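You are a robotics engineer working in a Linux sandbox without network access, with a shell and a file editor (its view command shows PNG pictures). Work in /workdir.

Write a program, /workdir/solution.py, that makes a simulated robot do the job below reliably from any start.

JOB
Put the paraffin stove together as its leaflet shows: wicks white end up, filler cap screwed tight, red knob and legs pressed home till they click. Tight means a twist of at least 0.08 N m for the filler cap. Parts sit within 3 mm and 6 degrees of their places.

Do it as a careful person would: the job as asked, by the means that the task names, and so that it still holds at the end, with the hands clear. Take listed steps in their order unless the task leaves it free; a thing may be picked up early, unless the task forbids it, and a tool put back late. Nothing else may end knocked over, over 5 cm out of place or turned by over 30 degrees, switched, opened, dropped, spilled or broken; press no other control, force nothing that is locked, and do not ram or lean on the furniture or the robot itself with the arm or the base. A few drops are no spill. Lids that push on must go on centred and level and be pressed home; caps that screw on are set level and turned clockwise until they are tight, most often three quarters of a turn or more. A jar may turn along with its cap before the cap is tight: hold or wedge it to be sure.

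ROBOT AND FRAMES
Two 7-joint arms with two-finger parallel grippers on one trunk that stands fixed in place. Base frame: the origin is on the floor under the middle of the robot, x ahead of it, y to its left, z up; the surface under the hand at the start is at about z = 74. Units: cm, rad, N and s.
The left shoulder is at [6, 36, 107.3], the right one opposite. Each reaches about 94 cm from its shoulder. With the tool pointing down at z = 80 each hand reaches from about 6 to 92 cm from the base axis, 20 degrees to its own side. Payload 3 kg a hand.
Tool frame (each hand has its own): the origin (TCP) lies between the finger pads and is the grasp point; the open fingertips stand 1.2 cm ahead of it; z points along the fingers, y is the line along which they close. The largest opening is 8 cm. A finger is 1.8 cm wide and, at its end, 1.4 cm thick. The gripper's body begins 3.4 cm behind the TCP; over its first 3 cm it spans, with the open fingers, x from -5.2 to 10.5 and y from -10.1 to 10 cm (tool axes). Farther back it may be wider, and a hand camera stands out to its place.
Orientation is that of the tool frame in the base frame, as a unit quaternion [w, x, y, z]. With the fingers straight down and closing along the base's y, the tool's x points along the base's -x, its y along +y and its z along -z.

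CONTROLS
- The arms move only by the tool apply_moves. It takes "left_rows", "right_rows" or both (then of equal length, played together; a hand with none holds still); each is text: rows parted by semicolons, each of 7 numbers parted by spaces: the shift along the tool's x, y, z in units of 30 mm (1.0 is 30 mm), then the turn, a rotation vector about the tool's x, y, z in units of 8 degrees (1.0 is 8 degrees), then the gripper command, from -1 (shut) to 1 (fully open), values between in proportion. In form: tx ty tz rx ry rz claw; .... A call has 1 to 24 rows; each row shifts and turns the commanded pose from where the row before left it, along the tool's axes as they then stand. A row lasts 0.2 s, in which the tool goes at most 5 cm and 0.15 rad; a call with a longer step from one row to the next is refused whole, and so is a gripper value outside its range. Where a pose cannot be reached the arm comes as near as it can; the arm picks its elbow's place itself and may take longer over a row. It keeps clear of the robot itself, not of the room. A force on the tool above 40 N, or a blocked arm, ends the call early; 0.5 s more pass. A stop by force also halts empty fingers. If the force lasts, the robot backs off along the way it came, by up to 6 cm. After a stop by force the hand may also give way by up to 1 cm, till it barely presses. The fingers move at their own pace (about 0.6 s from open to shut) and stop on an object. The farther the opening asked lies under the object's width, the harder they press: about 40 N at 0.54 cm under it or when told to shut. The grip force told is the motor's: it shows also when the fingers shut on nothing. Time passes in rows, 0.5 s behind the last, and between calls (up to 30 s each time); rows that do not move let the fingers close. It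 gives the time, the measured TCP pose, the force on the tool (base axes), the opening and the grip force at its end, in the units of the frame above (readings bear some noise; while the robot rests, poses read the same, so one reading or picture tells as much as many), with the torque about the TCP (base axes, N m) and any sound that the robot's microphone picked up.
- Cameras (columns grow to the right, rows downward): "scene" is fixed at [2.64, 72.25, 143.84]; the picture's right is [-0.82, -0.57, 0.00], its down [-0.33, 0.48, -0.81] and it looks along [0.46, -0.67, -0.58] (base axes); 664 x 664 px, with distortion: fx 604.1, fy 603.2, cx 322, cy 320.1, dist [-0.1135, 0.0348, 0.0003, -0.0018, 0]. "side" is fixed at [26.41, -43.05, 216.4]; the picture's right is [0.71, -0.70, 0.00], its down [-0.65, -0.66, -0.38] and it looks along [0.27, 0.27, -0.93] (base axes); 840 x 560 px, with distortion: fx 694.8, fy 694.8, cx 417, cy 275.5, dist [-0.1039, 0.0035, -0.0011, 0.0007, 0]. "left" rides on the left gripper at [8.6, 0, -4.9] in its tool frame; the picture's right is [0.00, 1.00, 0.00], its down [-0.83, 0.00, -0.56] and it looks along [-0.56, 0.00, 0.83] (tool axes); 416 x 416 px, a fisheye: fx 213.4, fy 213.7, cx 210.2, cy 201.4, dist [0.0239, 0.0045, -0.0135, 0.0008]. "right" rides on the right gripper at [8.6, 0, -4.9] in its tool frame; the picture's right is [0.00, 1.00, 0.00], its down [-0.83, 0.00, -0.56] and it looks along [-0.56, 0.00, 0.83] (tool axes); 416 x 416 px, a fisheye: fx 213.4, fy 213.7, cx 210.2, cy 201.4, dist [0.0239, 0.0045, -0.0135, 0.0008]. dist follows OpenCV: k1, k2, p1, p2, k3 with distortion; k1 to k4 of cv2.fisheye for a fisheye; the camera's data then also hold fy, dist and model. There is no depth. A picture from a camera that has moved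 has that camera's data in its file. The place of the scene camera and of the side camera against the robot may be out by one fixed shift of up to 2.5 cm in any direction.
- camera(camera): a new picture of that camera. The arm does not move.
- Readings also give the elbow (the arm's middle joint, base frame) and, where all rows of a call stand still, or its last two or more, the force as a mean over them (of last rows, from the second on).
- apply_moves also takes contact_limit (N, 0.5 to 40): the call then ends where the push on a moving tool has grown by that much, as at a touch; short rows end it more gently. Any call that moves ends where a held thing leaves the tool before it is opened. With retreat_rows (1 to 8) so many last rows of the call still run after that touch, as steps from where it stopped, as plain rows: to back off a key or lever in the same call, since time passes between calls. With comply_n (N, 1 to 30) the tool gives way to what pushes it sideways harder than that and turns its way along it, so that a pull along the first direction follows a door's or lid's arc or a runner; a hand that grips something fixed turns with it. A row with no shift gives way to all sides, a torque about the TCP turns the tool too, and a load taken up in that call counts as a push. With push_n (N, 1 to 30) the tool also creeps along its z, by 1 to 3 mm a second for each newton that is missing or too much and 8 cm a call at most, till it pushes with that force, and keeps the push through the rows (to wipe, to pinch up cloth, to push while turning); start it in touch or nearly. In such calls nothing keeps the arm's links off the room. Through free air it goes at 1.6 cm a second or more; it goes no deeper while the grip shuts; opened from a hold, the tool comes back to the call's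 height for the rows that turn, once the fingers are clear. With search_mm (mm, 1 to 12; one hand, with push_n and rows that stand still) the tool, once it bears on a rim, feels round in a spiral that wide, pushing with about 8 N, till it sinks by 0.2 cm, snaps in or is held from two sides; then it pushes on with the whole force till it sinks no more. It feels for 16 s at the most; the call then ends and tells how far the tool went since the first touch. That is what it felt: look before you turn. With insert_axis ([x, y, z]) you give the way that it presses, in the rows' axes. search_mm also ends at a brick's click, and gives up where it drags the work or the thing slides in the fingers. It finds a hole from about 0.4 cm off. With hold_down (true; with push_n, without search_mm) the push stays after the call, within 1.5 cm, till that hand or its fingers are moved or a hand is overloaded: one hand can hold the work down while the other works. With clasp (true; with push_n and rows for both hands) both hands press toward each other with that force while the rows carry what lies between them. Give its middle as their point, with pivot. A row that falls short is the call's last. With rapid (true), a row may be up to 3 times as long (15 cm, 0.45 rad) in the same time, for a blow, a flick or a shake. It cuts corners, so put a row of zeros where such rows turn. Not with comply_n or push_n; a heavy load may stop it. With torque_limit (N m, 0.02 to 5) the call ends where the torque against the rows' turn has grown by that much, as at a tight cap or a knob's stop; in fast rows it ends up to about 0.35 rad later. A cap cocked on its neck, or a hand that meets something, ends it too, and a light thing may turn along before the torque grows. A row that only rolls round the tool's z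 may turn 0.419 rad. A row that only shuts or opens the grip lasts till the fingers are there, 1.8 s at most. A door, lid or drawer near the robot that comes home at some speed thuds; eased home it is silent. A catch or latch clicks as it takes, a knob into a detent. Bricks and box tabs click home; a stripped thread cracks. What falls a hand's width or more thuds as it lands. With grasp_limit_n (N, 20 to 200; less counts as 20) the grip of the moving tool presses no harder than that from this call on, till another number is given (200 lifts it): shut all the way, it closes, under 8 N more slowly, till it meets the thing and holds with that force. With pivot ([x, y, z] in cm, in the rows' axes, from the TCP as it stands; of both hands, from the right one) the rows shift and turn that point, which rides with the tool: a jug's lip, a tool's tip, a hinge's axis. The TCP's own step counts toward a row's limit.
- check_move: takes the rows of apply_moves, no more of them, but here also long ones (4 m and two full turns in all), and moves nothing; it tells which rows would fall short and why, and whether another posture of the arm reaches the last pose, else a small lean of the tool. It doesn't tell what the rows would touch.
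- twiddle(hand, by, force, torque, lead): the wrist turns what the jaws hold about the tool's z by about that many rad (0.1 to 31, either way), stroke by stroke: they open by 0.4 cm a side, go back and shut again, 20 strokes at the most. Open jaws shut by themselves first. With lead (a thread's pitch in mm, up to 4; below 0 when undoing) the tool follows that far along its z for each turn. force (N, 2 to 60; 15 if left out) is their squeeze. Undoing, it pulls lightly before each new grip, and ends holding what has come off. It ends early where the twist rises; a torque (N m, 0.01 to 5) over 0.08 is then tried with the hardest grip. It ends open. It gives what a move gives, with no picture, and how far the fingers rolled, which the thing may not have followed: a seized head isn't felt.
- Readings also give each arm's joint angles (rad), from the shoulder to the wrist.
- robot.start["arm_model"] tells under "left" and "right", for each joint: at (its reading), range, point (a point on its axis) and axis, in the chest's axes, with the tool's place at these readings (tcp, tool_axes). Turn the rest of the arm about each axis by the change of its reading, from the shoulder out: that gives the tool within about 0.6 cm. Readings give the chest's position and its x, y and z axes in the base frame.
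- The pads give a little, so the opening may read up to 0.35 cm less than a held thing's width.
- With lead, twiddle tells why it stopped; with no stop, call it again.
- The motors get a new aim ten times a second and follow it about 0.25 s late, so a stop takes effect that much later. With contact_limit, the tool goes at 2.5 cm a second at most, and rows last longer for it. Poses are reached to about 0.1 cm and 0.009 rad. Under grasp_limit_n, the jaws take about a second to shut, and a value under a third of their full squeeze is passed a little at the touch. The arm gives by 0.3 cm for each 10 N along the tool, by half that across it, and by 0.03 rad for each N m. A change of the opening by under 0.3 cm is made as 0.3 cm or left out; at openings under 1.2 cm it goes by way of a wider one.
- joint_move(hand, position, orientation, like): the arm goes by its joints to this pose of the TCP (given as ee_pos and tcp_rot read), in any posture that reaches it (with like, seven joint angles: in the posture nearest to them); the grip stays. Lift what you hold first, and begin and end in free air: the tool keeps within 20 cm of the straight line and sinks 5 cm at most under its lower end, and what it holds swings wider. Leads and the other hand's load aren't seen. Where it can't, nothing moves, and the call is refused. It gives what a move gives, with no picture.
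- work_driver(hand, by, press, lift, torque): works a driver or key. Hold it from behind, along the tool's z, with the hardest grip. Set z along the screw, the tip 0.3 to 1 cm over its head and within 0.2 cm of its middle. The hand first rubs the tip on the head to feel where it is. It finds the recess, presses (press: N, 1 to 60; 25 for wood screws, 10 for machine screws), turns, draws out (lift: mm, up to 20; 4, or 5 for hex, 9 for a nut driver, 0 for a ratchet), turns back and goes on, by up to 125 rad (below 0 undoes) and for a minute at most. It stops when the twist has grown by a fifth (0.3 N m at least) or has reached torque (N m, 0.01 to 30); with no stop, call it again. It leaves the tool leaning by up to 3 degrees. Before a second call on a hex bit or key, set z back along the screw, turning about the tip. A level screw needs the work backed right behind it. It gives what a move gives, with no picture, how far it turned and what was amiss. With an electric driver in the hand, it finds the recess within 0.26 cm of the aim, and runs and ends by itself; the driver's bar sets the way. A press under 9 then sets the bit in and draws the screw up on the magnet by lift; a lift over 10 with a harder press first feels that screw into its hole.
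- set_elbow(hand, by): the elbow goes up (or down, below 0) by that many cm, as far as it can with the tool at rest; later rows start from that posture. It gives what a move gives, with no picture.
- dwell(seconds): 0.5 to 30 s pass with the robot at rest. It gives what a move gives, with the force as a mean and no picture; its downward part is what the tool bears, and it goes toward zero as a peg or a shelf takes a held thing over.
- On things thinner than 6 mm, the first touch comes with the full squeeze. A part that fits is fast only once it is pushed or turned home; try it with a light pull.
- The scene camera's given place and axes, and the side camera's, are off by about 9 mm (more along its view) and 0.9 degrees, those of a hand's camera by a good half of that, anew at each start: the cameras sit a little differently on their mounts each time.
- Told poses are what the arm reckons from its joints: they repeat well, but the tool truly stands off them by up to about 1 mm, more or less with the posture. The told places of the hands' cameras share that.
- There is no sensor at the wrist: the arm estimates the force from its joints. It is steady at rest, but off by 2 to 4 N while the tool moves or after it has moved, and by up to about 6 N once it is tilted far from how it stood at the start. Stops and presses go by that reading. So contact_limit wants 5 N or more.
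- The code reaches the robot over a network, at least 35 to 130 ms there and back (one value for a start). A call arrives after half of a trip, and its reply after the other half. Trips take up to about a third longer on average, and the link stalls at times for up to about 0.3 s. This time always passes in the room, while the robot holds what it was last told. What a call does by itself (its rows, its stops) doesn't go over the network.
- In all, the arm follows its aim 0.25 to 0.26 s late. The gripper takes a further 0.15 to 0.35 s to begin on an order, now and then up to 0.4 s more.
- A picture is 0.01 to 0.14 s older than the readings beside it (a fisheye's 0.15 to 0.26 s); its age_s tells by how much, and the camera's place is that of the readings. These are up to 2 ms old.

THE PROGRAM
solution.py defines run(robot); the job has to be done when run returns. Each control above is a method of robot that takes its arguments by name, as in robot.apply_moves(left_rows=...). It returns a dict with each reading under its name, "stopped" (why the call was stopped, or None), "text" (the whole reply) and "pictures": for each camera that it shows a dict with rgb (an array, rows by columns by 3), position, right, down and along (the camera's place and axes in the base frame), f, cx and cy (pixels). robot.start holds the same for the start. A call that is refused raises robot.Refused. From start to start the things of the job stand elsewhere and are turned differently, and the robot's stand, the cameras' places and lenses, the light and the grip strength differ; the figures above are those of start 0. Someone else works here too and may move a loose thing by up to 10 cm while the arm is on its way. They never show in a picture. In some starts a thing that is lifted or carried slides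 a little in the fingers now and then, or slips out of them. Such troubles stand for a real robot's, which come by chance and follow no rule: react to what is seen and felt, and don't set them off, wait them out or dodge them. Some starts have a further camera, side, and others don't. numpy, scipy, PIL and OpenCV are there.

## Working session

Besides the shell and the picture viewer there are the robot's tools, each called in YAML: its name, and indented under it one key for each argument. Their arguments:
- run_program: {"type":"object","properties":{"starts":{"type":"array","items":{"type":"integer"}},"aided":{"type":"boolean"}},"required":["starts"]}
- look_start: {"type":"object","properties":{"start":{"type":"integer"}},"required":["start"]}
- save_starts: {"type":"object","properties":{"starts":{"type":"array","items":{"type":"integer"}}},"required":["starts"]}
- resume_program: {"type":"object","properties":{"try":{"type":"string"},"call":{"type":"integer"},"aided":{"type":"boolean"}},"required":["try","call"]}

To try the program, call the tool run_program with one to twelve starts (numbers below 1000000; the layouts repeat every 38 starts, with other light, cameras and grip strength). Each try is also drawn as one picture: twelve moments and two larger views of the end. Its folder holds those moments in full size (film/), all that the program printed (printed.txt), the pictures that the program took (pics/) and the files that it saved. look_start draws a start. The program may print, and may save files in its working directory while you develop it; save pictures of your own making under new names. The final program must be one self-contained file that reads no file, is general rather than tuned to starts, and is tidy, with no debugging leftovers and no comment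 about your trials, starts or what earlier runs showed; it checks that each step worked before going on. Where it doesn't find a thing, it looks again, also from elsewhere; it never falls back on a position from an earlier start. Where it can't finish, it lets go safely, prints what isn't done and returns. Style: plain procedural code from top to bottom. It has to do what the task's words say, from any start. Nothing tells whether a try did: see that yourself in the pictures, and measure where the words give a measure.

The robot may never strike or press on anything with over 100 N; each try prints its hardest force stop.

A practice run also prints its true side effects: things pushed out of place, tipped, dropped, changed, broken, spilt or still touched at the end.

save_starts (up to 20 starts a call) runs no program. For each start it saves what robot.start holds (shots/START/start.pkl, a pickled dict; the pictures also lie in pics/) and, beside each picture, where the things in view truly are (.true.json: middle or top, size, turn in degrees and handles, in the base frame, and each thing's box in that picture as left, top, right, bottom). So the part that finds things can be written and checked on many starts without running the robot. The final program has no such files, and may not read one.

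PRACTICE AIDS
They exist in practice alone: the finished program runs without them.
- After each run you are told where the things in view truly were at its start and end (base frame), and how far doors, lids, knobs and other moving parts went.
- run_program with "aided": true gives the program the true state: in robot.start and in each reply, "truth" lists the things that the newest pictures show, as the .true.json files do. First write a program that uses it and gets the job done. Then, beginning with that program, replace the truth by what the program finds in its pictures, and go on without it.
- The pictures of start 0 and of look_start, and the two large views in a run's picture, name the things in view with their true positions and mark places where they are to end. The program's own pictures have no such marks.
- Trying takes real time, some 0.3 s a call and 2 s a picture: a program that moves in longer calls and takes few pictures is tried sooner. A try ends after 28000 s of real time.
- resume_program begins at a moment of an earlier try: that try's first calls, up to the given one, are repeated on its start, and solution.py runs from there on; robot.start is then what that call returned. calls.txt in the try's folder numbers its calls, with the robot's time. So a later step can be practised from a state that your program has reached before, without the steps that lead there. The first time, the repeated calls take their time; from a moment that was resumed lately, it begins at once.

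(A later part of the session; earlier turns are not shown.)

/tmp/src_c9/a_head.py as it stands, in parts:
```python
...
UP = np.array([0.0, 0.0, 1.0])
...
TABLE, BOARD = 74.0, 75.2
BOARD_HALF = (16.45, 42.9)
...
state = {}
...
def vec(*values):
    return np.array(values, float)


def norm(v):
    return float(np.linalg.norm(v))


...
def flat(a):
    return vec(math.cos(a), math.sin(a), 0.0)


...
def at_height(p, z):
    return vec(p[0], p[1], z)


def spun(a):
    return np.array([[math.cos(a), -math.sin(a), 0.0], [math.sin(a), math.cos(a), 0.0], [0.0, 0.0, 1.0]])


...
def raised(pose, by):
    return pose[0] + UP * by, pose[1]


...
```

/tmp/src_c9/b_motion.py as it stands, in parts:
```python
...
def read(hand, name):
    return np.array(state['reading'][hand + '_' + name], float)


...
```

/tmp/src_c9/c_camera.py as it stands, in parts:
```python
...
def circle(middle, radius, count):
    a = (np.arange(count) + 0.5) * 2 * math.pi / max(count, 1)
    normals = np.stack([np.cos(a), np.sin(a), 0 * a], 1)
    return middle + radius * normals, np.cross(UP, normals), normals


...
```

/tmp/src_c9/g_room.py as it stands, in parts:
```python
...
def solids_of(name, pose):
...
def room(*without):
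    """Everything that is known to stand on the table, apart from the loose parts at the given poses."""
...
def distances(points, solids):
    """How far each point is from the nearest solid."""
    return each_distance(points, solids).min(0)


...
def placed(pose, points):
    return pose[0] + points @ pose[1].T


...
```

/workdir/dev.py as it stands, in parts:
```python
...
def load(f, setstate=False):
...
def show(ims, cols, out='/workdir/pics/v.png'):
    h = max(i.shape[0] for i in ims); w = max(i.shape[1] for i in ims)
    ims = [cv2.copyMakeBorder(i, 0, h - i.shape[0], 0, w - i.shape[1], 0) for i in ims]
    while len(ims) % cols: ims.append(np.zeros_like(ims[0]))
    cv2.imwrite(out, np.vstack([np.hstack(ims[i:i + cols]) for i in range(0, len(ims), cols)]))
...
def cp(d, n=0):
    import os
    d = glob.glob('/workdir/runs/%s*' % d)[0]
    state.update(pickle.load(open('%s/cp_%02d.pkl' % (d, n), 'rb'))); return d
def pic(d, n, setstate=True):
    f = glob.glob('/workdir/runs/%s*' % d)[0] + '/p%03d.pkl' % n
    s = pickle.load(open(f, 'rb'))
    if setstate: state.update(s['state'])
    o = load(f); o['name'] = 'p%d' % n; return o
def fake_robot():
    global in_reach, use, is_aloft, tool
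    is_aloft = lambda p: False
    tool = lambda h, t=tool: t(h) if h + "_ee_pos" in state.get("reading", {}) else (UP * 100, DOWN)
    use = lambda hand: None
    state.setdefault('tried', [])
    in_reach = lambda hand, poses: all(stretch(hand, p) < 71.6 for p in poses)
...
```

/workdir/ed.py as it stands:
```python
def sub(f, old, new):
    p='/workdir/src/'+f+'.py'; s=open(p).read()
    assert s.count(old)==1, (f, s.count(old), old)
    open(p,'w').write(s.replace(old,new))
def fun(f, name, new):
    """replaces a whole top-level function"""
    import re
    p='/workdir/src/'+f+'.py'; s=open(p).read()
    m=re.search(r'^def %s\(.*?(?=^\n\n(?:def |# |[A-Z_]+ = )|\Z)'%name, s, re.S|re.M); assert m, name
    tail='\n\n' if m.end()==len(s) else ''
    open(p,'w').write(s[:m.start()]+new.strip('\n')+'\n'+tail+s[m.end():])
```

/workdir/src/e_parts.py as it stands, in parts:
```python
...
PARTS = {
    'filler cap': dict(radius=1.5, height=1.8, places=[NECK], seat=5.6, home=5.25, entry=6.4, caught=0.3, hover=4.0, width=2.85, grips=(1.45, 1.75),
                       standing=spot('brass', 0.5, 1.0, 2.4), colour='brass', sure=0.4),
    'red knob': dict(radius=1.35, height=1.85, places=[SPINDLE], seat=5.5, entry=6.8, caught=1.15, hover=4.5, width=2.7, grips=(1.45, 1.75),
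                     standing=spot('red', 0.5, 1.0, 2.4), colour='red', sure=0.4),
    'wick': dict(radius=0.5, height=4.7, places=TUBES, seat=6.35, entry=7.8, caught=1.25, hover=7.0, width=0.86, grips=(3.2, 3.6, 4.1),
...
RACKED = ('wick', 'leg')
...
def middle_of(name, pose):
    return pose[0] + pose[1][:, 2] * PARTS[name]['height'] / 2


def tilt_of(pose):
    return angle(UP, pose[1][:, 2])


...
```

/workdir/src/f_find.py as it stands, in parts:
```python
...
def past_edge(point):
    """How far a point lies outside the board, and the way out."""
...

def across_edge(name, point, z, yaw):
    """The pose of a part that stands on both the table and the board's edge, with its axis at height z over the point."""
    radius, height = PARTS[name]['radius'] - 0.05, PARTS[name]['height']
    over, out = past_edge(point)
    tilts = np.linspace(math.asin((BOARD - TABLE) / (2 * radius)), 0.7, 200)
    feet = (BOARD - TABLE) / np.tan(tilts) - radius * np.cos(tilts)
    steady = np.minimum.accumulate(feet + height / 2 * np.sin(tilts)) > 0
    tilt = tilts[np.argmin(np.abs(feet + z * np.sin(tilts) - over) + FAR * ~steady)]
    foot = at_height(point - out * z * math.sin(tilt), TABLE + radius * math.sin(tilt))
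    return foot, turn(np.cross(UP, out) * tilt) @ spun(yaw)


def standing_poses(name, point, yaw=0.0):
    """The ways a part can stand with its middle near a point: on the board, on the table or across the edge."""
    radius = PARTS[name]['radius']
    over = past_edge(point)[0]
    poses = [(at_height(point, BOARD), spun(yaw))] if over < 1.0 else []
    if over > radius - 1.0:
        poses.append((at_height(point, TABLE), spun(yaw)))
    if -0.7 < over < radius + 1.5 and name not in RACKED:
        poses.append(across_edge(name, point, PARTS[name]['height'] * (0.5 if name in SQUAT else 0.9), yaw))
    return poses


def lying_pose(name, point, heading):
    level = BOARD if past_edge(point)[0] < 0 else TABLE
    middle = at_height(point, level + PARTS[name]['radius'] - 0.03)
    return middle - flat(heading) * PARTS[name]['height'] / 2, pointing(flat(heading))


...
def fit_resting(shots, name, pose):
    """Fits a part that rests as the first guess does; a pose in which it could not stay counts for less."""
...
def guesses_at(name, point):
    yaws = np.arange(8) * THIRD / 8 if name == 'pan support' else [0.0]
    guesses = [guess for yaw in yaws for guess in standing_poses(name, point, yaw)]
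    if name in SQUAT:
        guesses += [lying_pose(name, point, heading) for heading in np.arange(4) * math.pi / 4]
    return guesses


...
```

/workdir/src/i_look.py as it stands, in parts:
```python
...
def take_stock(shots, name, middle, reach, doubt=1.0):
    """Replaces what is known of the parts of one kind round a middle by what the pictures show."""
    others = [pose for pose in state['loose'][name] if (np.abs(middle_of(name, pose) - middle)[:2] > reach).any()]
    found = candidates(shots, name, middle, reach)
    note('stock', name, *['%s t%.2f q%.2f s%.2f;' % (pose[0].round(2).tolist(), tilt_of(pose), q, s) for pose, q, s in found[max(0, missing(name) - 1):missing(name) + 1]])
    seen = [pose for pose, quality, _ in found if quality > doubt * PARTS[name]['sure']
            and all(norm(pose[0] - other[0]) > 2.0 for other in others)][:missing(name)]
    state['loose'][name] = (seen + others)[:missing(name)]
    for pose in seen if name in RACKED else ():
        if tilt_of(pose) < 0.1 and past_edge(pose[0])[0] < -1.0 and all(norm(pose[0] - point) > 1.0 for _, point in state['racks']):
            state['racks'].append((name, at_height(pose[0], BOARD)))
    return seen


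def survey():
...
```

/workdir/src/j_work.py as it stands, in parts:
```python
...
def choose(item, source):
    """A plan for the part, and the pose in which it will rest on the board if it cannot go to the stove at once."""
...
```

```bash
cd /workdir; cat > /tmp/e4.py <<'EOF'
exec(open('/workdir/ed.py').read())
sub('f_find', '''def across_edge(''', '''def level_under(point):
    """The height of the rack, the board or the table under a point."""
    for name, hole in state['racks']:
        if (np.abs((point - hole) @ state['board'][1])[:2] < PARTS[name]['rack'][:2]).all():
            return BOARD + PARTS[name]['rack'][2]
    return BOARD if past_edge(point)[0] < 0 else TABLE


def across_edge(''')
sub('f_find', "its middle near a point: on the board, on the table or across the edge.", "its middle near a point: on the board, on a rack, on the table or across the edge.")
sub('f_find', '''    if over > radius - 1.0:
        poses.append''', '''    if level_under(point) > BOARD:
        poses.append((at_height(point, level_under(point)), spun(yaw)))
    if over > radius - 1.0:
        poses.append''')
sub('f_find', '''    level = BOARD if past_edge(point)[0] < 0 else TABLE
    middle = at_height(point, level + PARTS[name]['radius'] - 0.03)''', '''    middle = at_height(point, level_under(point) + PARTS[name]['radius'] - 0.03)''')
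EOF
python3 /tmp/e4.py; cat > /tmp/w.py <<'EOF'
exec(open('/workdir/dev.py').read())
def note(*a): pass
for d,ns,pt in (('048_start8',(229,230,231),(47.06,25.3)),('048_start8',(229,230,231),(46.85,31.7)),('048_start8',range(210,220),(47.06,25.3)),('048_start8',range(210,220),(46.85,31.7)),
     ('048_start15',(233,234,235),(58.98,32.25)),('048_start15',(233,234,235),(57.98,39.5)),('048_start15',(233,234,235),(57.7,45.0)),('048_start15',range(214,224),(58.98,32.25)),('048_start15',range(214,224),(57.7,45.0))):
    shots=[pic(d,n) for n in ns]
    print(d,len(shots),pt,[(round(p[0][2],1),round(q,2)) for p,q in (fit_resting(shots,'leg',g) for g in guesses_at('leg',vec(*pt,0)))], len(state['racks']))
print([(n,h.round(1)) for n,h in state['racks'] if n=='leg'])
EOF
python3 /tmp/w.py
```

```text
048_start8 3 (47.06, 25.3) [(np.float64(75.2), 0.59), (np.float64(77.2), 0.72)] 11
048_start8 3 (46.85, 31.7) [(np.float64(75.2), 0.6), (np.float64(77.2), 0.43)] 11
048_start8 10 (47.06, 25.3) [(np.float64(75.2), 0.69), (np.float64(77.2), 0.86)] 11
048_start8 10 (46.85, 31.7) [(np.float64(75.2), 0.82), (np.float64(77.2), 0.55)] 11
048_start15 3 (58.98, 32.25) [(np.float64(75.2), 0.59), (np.float64(77.2), 0.79)] 12
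048_start15 3 (57.98, 39.5) [(np.float64(75.2), 0.7), (np.float64(77.2), 0.54)] 12
048_start15 3 (57.7, 45.0) [(np.float64(75.2), 0.67), (np.float64(77.2), 0.44)] 12
048_start15 10 (58.98, 32.25) [(np.float64(75.2), 0.62), (np.float64(77.2), 0.77)] 11
048_start15 10 (57.7, 45.0) [(np.float64(75.2), 0.67), (np.float64(77.2), 0.56)] 11
[('leg', array([58.2, 34. , 75.2])), ('leg', array([57.8, 45. , 75.2])), ('leg', array([58. , 39.5, 75.2]))]
```

```bash
cd /workdir; cat > /tmp/e5.py <<'EOF'
exec(open('/workdir/ed.py').read())
sub('i_look', '''    for pose in seen if name in RACKED else ():
        if tilt_of(pose) < 0.1 and past_edge(pose[0])[0] < -1.0 and all(norm(pose[0] - point) > 1.0 for _, point in state['racks']):
            state['racks'].append((name, at_height(pose[0], BOARD)))
''', '''    for pose in seen if name in RACKED else ():
        holes = [hole for kind, hole in state['racks'] if kind == name]
        is_new = len(holes) < len(PARTS[name]['places']) and all(norm((pose[0] - hole)[:2]) > 2.0 for hole in holes)
        if is_new and tilt_of(pose) < 0.1 and past_edge(pose[0])[0] < -1.0:
            state['racks'].append((name, at_height(pose[0], BOARD)))
''')
EOF
python3 /tmp/e5.py; nproc; cat > blk.py <<'EOF'
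# offline: how often is a dropped/moved part impossible to take?
exec(open('/workdir/dev.py').read())
import multiprocessing as mp, os
def note(*a): pass
fake_robot()
CP = {'filler cap': 0, 'red knob': 1, 'inner sleeve': 10, 'outer sleeve': 11, 'heat shield': 12, 'leg': 13, 'pan support': 16}
def case(args):
    d, name, lying, seed = args
    cp(os.path.basename(d), CP[name]); state['tried'] = []; state['held high'] = set(); state['hand'] = 'left'
    rng = np.random.default_rng(seed * 1000 + int(d.split('start')[-1]))
    old = state['loose'][name].pop(rng.integers(len(state['loose'][name])))
    for _ in range(300):
        pt = middle_of(name, old) + flat(rng.uniform(0, 6.28)) * 10 * math.sqrt(rng.uniform())
        if ((pt - state['board'][0]) @ state['board'][1])[0] < -BOARD_HALF[0] - 4 + PARTS[name]['radius'] / 2: continue
        pose = lying_pose(name, pt, rng.uniform(0, 6.28)) if lying else (at_height(pt, level_under(pt)), spun(rng.uniform(0, 6.28)))
        r, h = PARTS[name]['radius'], PARTS[name]['height']
        pts = np.vstack([circle(UP * z, s * r, 30)[0] for z in np.linspace(0, h, 12) for s in (0.3, 0.6, 1)])
        if distances(placed(raised(pose, 0.15), pts), room()).min() > 0.02: break
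    else: return args, 'skip', None
    state['loose'][name].append(pose); t = time.time()
    try: choose((name, 0), pose); return args, 'ok', pose
    except Trouble: 
        if 'clearing' in globals():
            try: return args, 'clear ' + clearing((name, 0), pose), pose
            except Trouble: pass
        return args, 'FAIL', pose
if __name__ == '__main__':
    name, lying, n = sys.argv[1], int(sys.argv[2]), int(sys.argv[3])
    jobs = [(d, name, lying, k) for d in sorted(glob.glob('/workdir/runs/047_*')) for k in range(n)]
    t = time.time()
    with mp.Pool(os.cpu_count()) as P: R = P.map(case, jobs, 1)
    import collections
    print(name, 'lying' * lying, dict(collections.Counter(r[1] for r in R)), '%.0f s' % (time.time() - t))
    pickle.dump(R, open('/tmp/blk_%s_%d.pkl' % (name[:3], lying), 'wb'))
EOF
export OMP_NUM_THREADS=1 OPENBLAS_NUM_THREADS=1; timeout 550 python3 blk.py 'inner sleeve' 1 2; timeout 200 python3 blk.py 'outer sleeve' 0 2
```

```text
2
inner sleeve lying {'ok': 23, 'FAIL': 1} 14 s
outer sleeve  {'ok': 24} 8 s
```

```bash
cd /workdir; export OMP_NUM_THREADS=1 OPENBLAS_NUM_THREADS=1; timeout 100 python3 blk.py 'inner sleeve' 1 8; timeout 60 python3 blk.py 'inner sleeve' 0 5; timeout 150 python3 blk.py 'leg' 1 5; timeout 100 python3 blk.py 'filler cap' 0 6;  timeout 140 python3 blk.py 'red knob' 0 6
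```

```text
inner sleeve lying {'ok': 91, 'FAIL': 5} 57 s
inner sleeve  {'ok': 60} 10 s
leg lying {'ok': 50, 'FAIL': 10} 77 s
```

```bash
cd /workdir; export OMP_NUM_THREADS=1 OPENBLAS_NUM_THREADS=1; timeout 250 python3 blk.py 'filler cap' 1 5; timeout 250 python3 blk.py 'red knob' 1 5;  timeout 30 python3 blk.py 'heat shield' 0 4; timeout 40 python3 blk.py 'pan support' 0 4
```

```text
filler cap lying {'FAIL': 8, 'ok': 52} 127 s
red knob lying {'FAIL': 14, 'ok': 46} 108 s
heat shield  {'ok': 48} 10 s
pan support  {'ok': 48} 3 s
```

```bash
cd /workdir; export OMP_NUM_THREADS=1 OPENBLAS_NUM_THREADS=1; timeout 280 python3 blk.py 'filler cap' 0 5;  timeout 280 python3 blk.py 'red knob' 0 5
```

```text
filler cap  {'ok': 53, 'FAIL': 7} 161 s
red knob  {'ok': 56, 'FAIL': 4} 149 s
```

```bash
cd /workdir; cat > /tmp/w.py <<'EOF'
exec(open('/workdir/dev.py').read())
import os
CP = {'filler cap': 0, 'red knob': 1, 'inner sleeve': 10, 'leg': 13}
ims=[]
for f in sys.argv[1:]:
    for (d,name,lying,seed),res,pose in pickle.load(open('/tmp/blk_%s.pkl'%f,'rb')):
        if res!='FAIL': continue
        cp(os.path.basename(d),CP[name]); m=middle_of(name,pose)
        L=state['loose'][name]; rng=np.random.default_rng(seed*1000+int(d.split('start')[-1])); L.pop(rng.integers(len(L)))
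        S=room()[1:]; own=np.array(solids_of(name,pose))
        xs=np.arange(15,-15,-0.2); G=np.array([[m[0]+x,m[1]+y,0] for x in xs for y in xs])
        H=np.zeros(len(G))
        for z in (74.5,75.6,76.8,78,80,83,86): H+=distances(G+UP*z,S)<0.05
        im=np.stack([255-H*32]*3,-1); im[distances(G+UP*m[2],own)<0.05]=(0,0,255)
        im=im.reshape(150,150,3).astype(np.uint8); cv2.putText(im,'%s %.0f,%.0f'%(name[:3],m[0],m[1]),(2,12),0,0.4,(255,0,0),1); ims.append(cv2.copyMakeBorder(im,0,2,0,2,0))
show(ims[:48],8)
EOF
python3 /tmp/w.py inn_1 leg_1 fil_1 red_1 fil_0 red_0
```

```text
(no output)
```

View /workdir/pics/v.png

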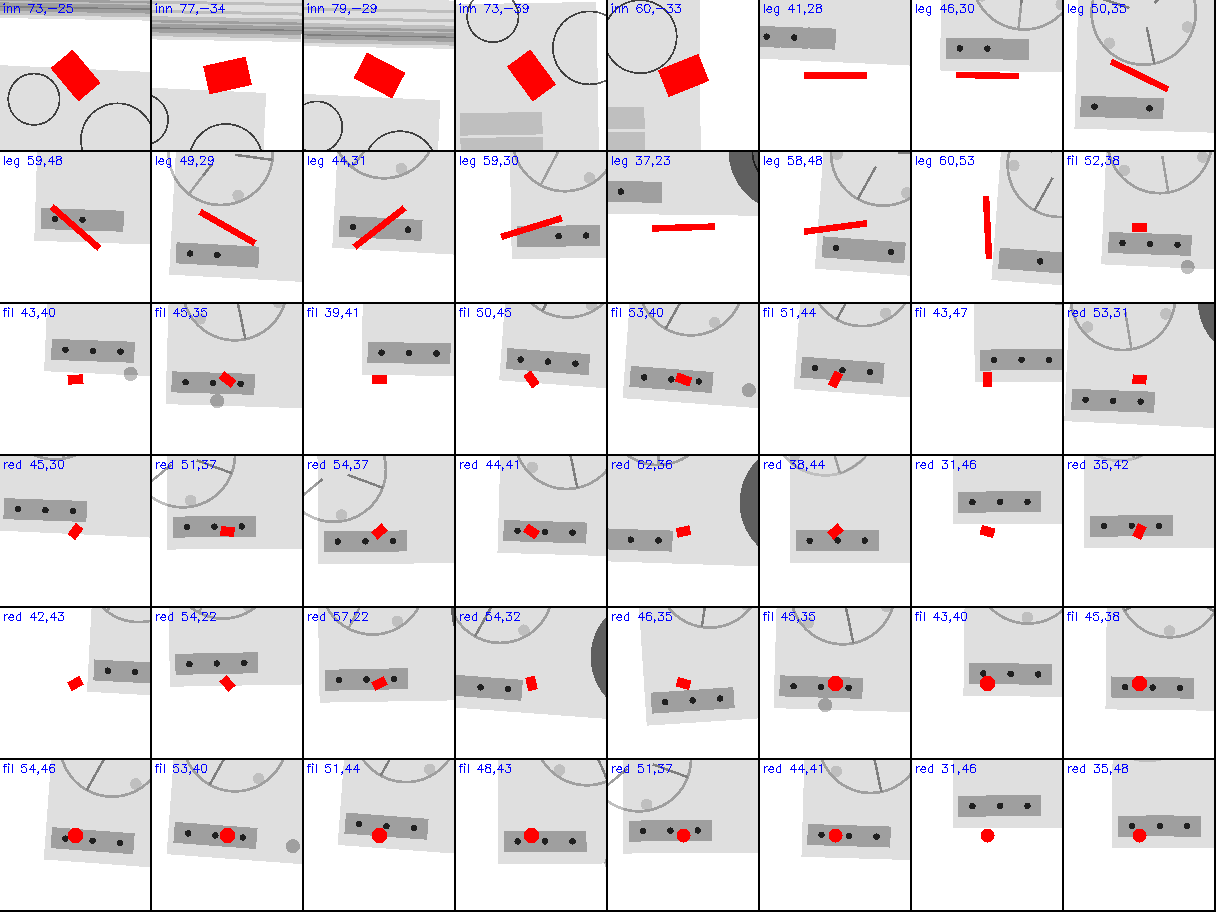

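```bash
cd /workdir; ls; cat build.sh; wc -l src/*.py; cat src/dbg.py
```

```text
__pycache__
ba0.py
blk.py
build.sh
dev.py
dims.py
ed.py
ev.py
geo0.pkl
geo0.py
hh.py
hs.py
jj.py
knobs.py
lg.sh
mont.py
ok.py
pics
pl.py
reg.py
rs.sh
runs
shots
sm.py
solution.py
src
st.py
start0
t1.py
t2.py
t3.py
t4.py
tab.py
tab2.py
tab3.py
vis0.py
#!/bin/bash
# build.sh [extra files in src]  -> solution.py
cd /workdir; cat src/[a-z]_*.py > solution.py; for f in "$@"; do cat src/$f.py >> solution.py; done; python3 -m py_compile solution.py
   126 src/a_head.py
   145 src/b_motion.py
    39 src/base0.py
   289 src/c_camera.py
   103 src/d_tank.py
    54 src/dbg.py
    25 src/e1.py
     8 src/e10.py
    27 src/e11.py
     6 src/e12.py
     8 src/e13.py
    24 src/e14.py
     6 src/e15.py
    27 src/e16.py
    36 src/e17.py
    29 src/e2.py
    30 src/e3.py
    17 src/e4.py
    25 src/e5.py
    39 src/e6.py
    19 src/e7.py
    13 src/e8.py
    24 src/e9.py
   142 src/e_parts.py
   238 src/f_find.py
   181 src/g_room.py
   201 src/h_plan.py
   174 src/i_look.py
   501 src/j_work.py
  2556 total


import pickle, time
np.set_printoptions(precision=2, suppress=True, linewidth=200)
DBG = dict(n=0, calls=0, log=open('log.txt', 'w'))
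def note(*a):
    print('%4.0f' % state['reading'].get('time_s', 0), 'p%d' % DBG['n'], *a, file=DBG['log'], flush=True)
def look(hand):
    r = state['robot'].camera(camera=hand); s = make_shot(hand, r['pictures'][hand])
    DBG['n'] += 1
    d = {k: v for k, v in s.items() if k not in ('layers', 'clear', 'rgb')}
    d['raw'] = np.array(r['pictures'][hand]['rgb']).astype(np.uint8); d['truth'] = r.get('truth'); d['state'] = snapshot()
    pickle.dump(d, open('p%03d.pkl' % DBG['n'], 'wb'))
    return s
def snapshot():
    return pickle.loads(pickle.dumps({k: v for k, v in state.items() if k not in ('robot', 'reading')}))
def checkpoint():
    pickle.dump(snapshot(), open('cp_%02d.pkl' % len(state['done']), 'wb')); note('checkpoint', len(state['done']))
def brief():
    skip = ('time_s', 'left_', 'right_', 'chest', 'left joints', 'right joints', 'stopped in', 'truth')
    return ' | '.join(l for l in state['reading']['text'].split('\n') if not l.startswith(skip))[:300]
def tell_plan(item, source, plan):
    c, hand, grip, pk, pt = plan
    note('PLAN', item, hand, 'cost %.2f' % c, 'src', source[0], 'tilt %.2f' % tilt_of(source), 'grip', grip[0], 'lean %.2f' % angle(-UP, grip[1][:, 2]),
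         'yaws %.2f %.2f' % (yaw_and_lean(hand, pk)[0], yaw_and_lean(hand, pt)[0]), 'stretch %.1f %.1f' % (stretch(hand, pk), stretch(hand, pt)))
TN = {'filler cap': 'filler cap', 'wick': 'wick', 'leg': 'stove leg', 'inner sleeve': 'inner flame sleeve', 'outer sleeve': 'outer flame sleeve', 'heat shield': 'heat shield', 'pan support': 'pan support', 'red knob': 'knob'}
def spy(label, name, hand):
    if 'truth' not in state['robot'].start: return
    T = state['robot'].camera(camera=hand).get('truth') or []
    p = tool(hand)[0]
    c = sorted((t for t in T if TN[name] in t['name']), key=lambda t: norm(np.array(t['centre']) - p))[:1]
    note('  spy', label, [(t['centre'], t['tilt']) for t in c], 'thought', middle_of(name, compose(tool(hand), state['held'][1])) if state['held'] else '', [(t['centre'], t['yaw']) for t in T if 'tank' in t['name']])
ATTEMPTS = 5
def resume():
    import os
    if not os.path.exists('/workdir/resume.txt') or state['robot'].start['time_s'] < 1: return False
    d, n = open('/workdir/resume.txt').read().split()
    state.update(pickle.load(open('/workdir/runs/%s/cp_%02d.pkl' % (d, int(n)), 'rb'))); call('dwell', seconds=0.5); note('checkpoint', 0); return True
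_call = call
DBG['j'] = open('joints.txt', 'w')
def call(name, **arguments):
    r = _call(name, **arguments)
    for h in SIDE:
        if h + '_rows' in arguments or arguments.get('hand') == h:
            print('%.0f' % r['time_s'], h, name, *['%.3f' % v for v in [*r[h + '_joint angles'], *r[h + '_ee_pos'], *r[h + '_tcp_rot'], *r[h + '_elbow']]], 'short' if 'out of reach' in r['text'] else '', file=DBG['j'], flush=True)
    return r
def in_reach(hand, poses):
    rows = rows_through(hand, poses, 200.0, 1.1)
    try: t = state['robot'].check_move(**{hand + '_rows': as_text(hand, rows)})['text']
    except state['robot'].Refused as e: t = str(e)
    ok = 'every row is in reach' in t
    DBG['calls'] = 0 if ok else DBG['calls'] + 1
    if 0 < DBG['calls'] < 4: note('NOTE CM', hand, len(rows), [p[0].round(0).tolist() for p in poses], t.split('truth')[0][:300].replace('\n', ' | '))
    return ok
```

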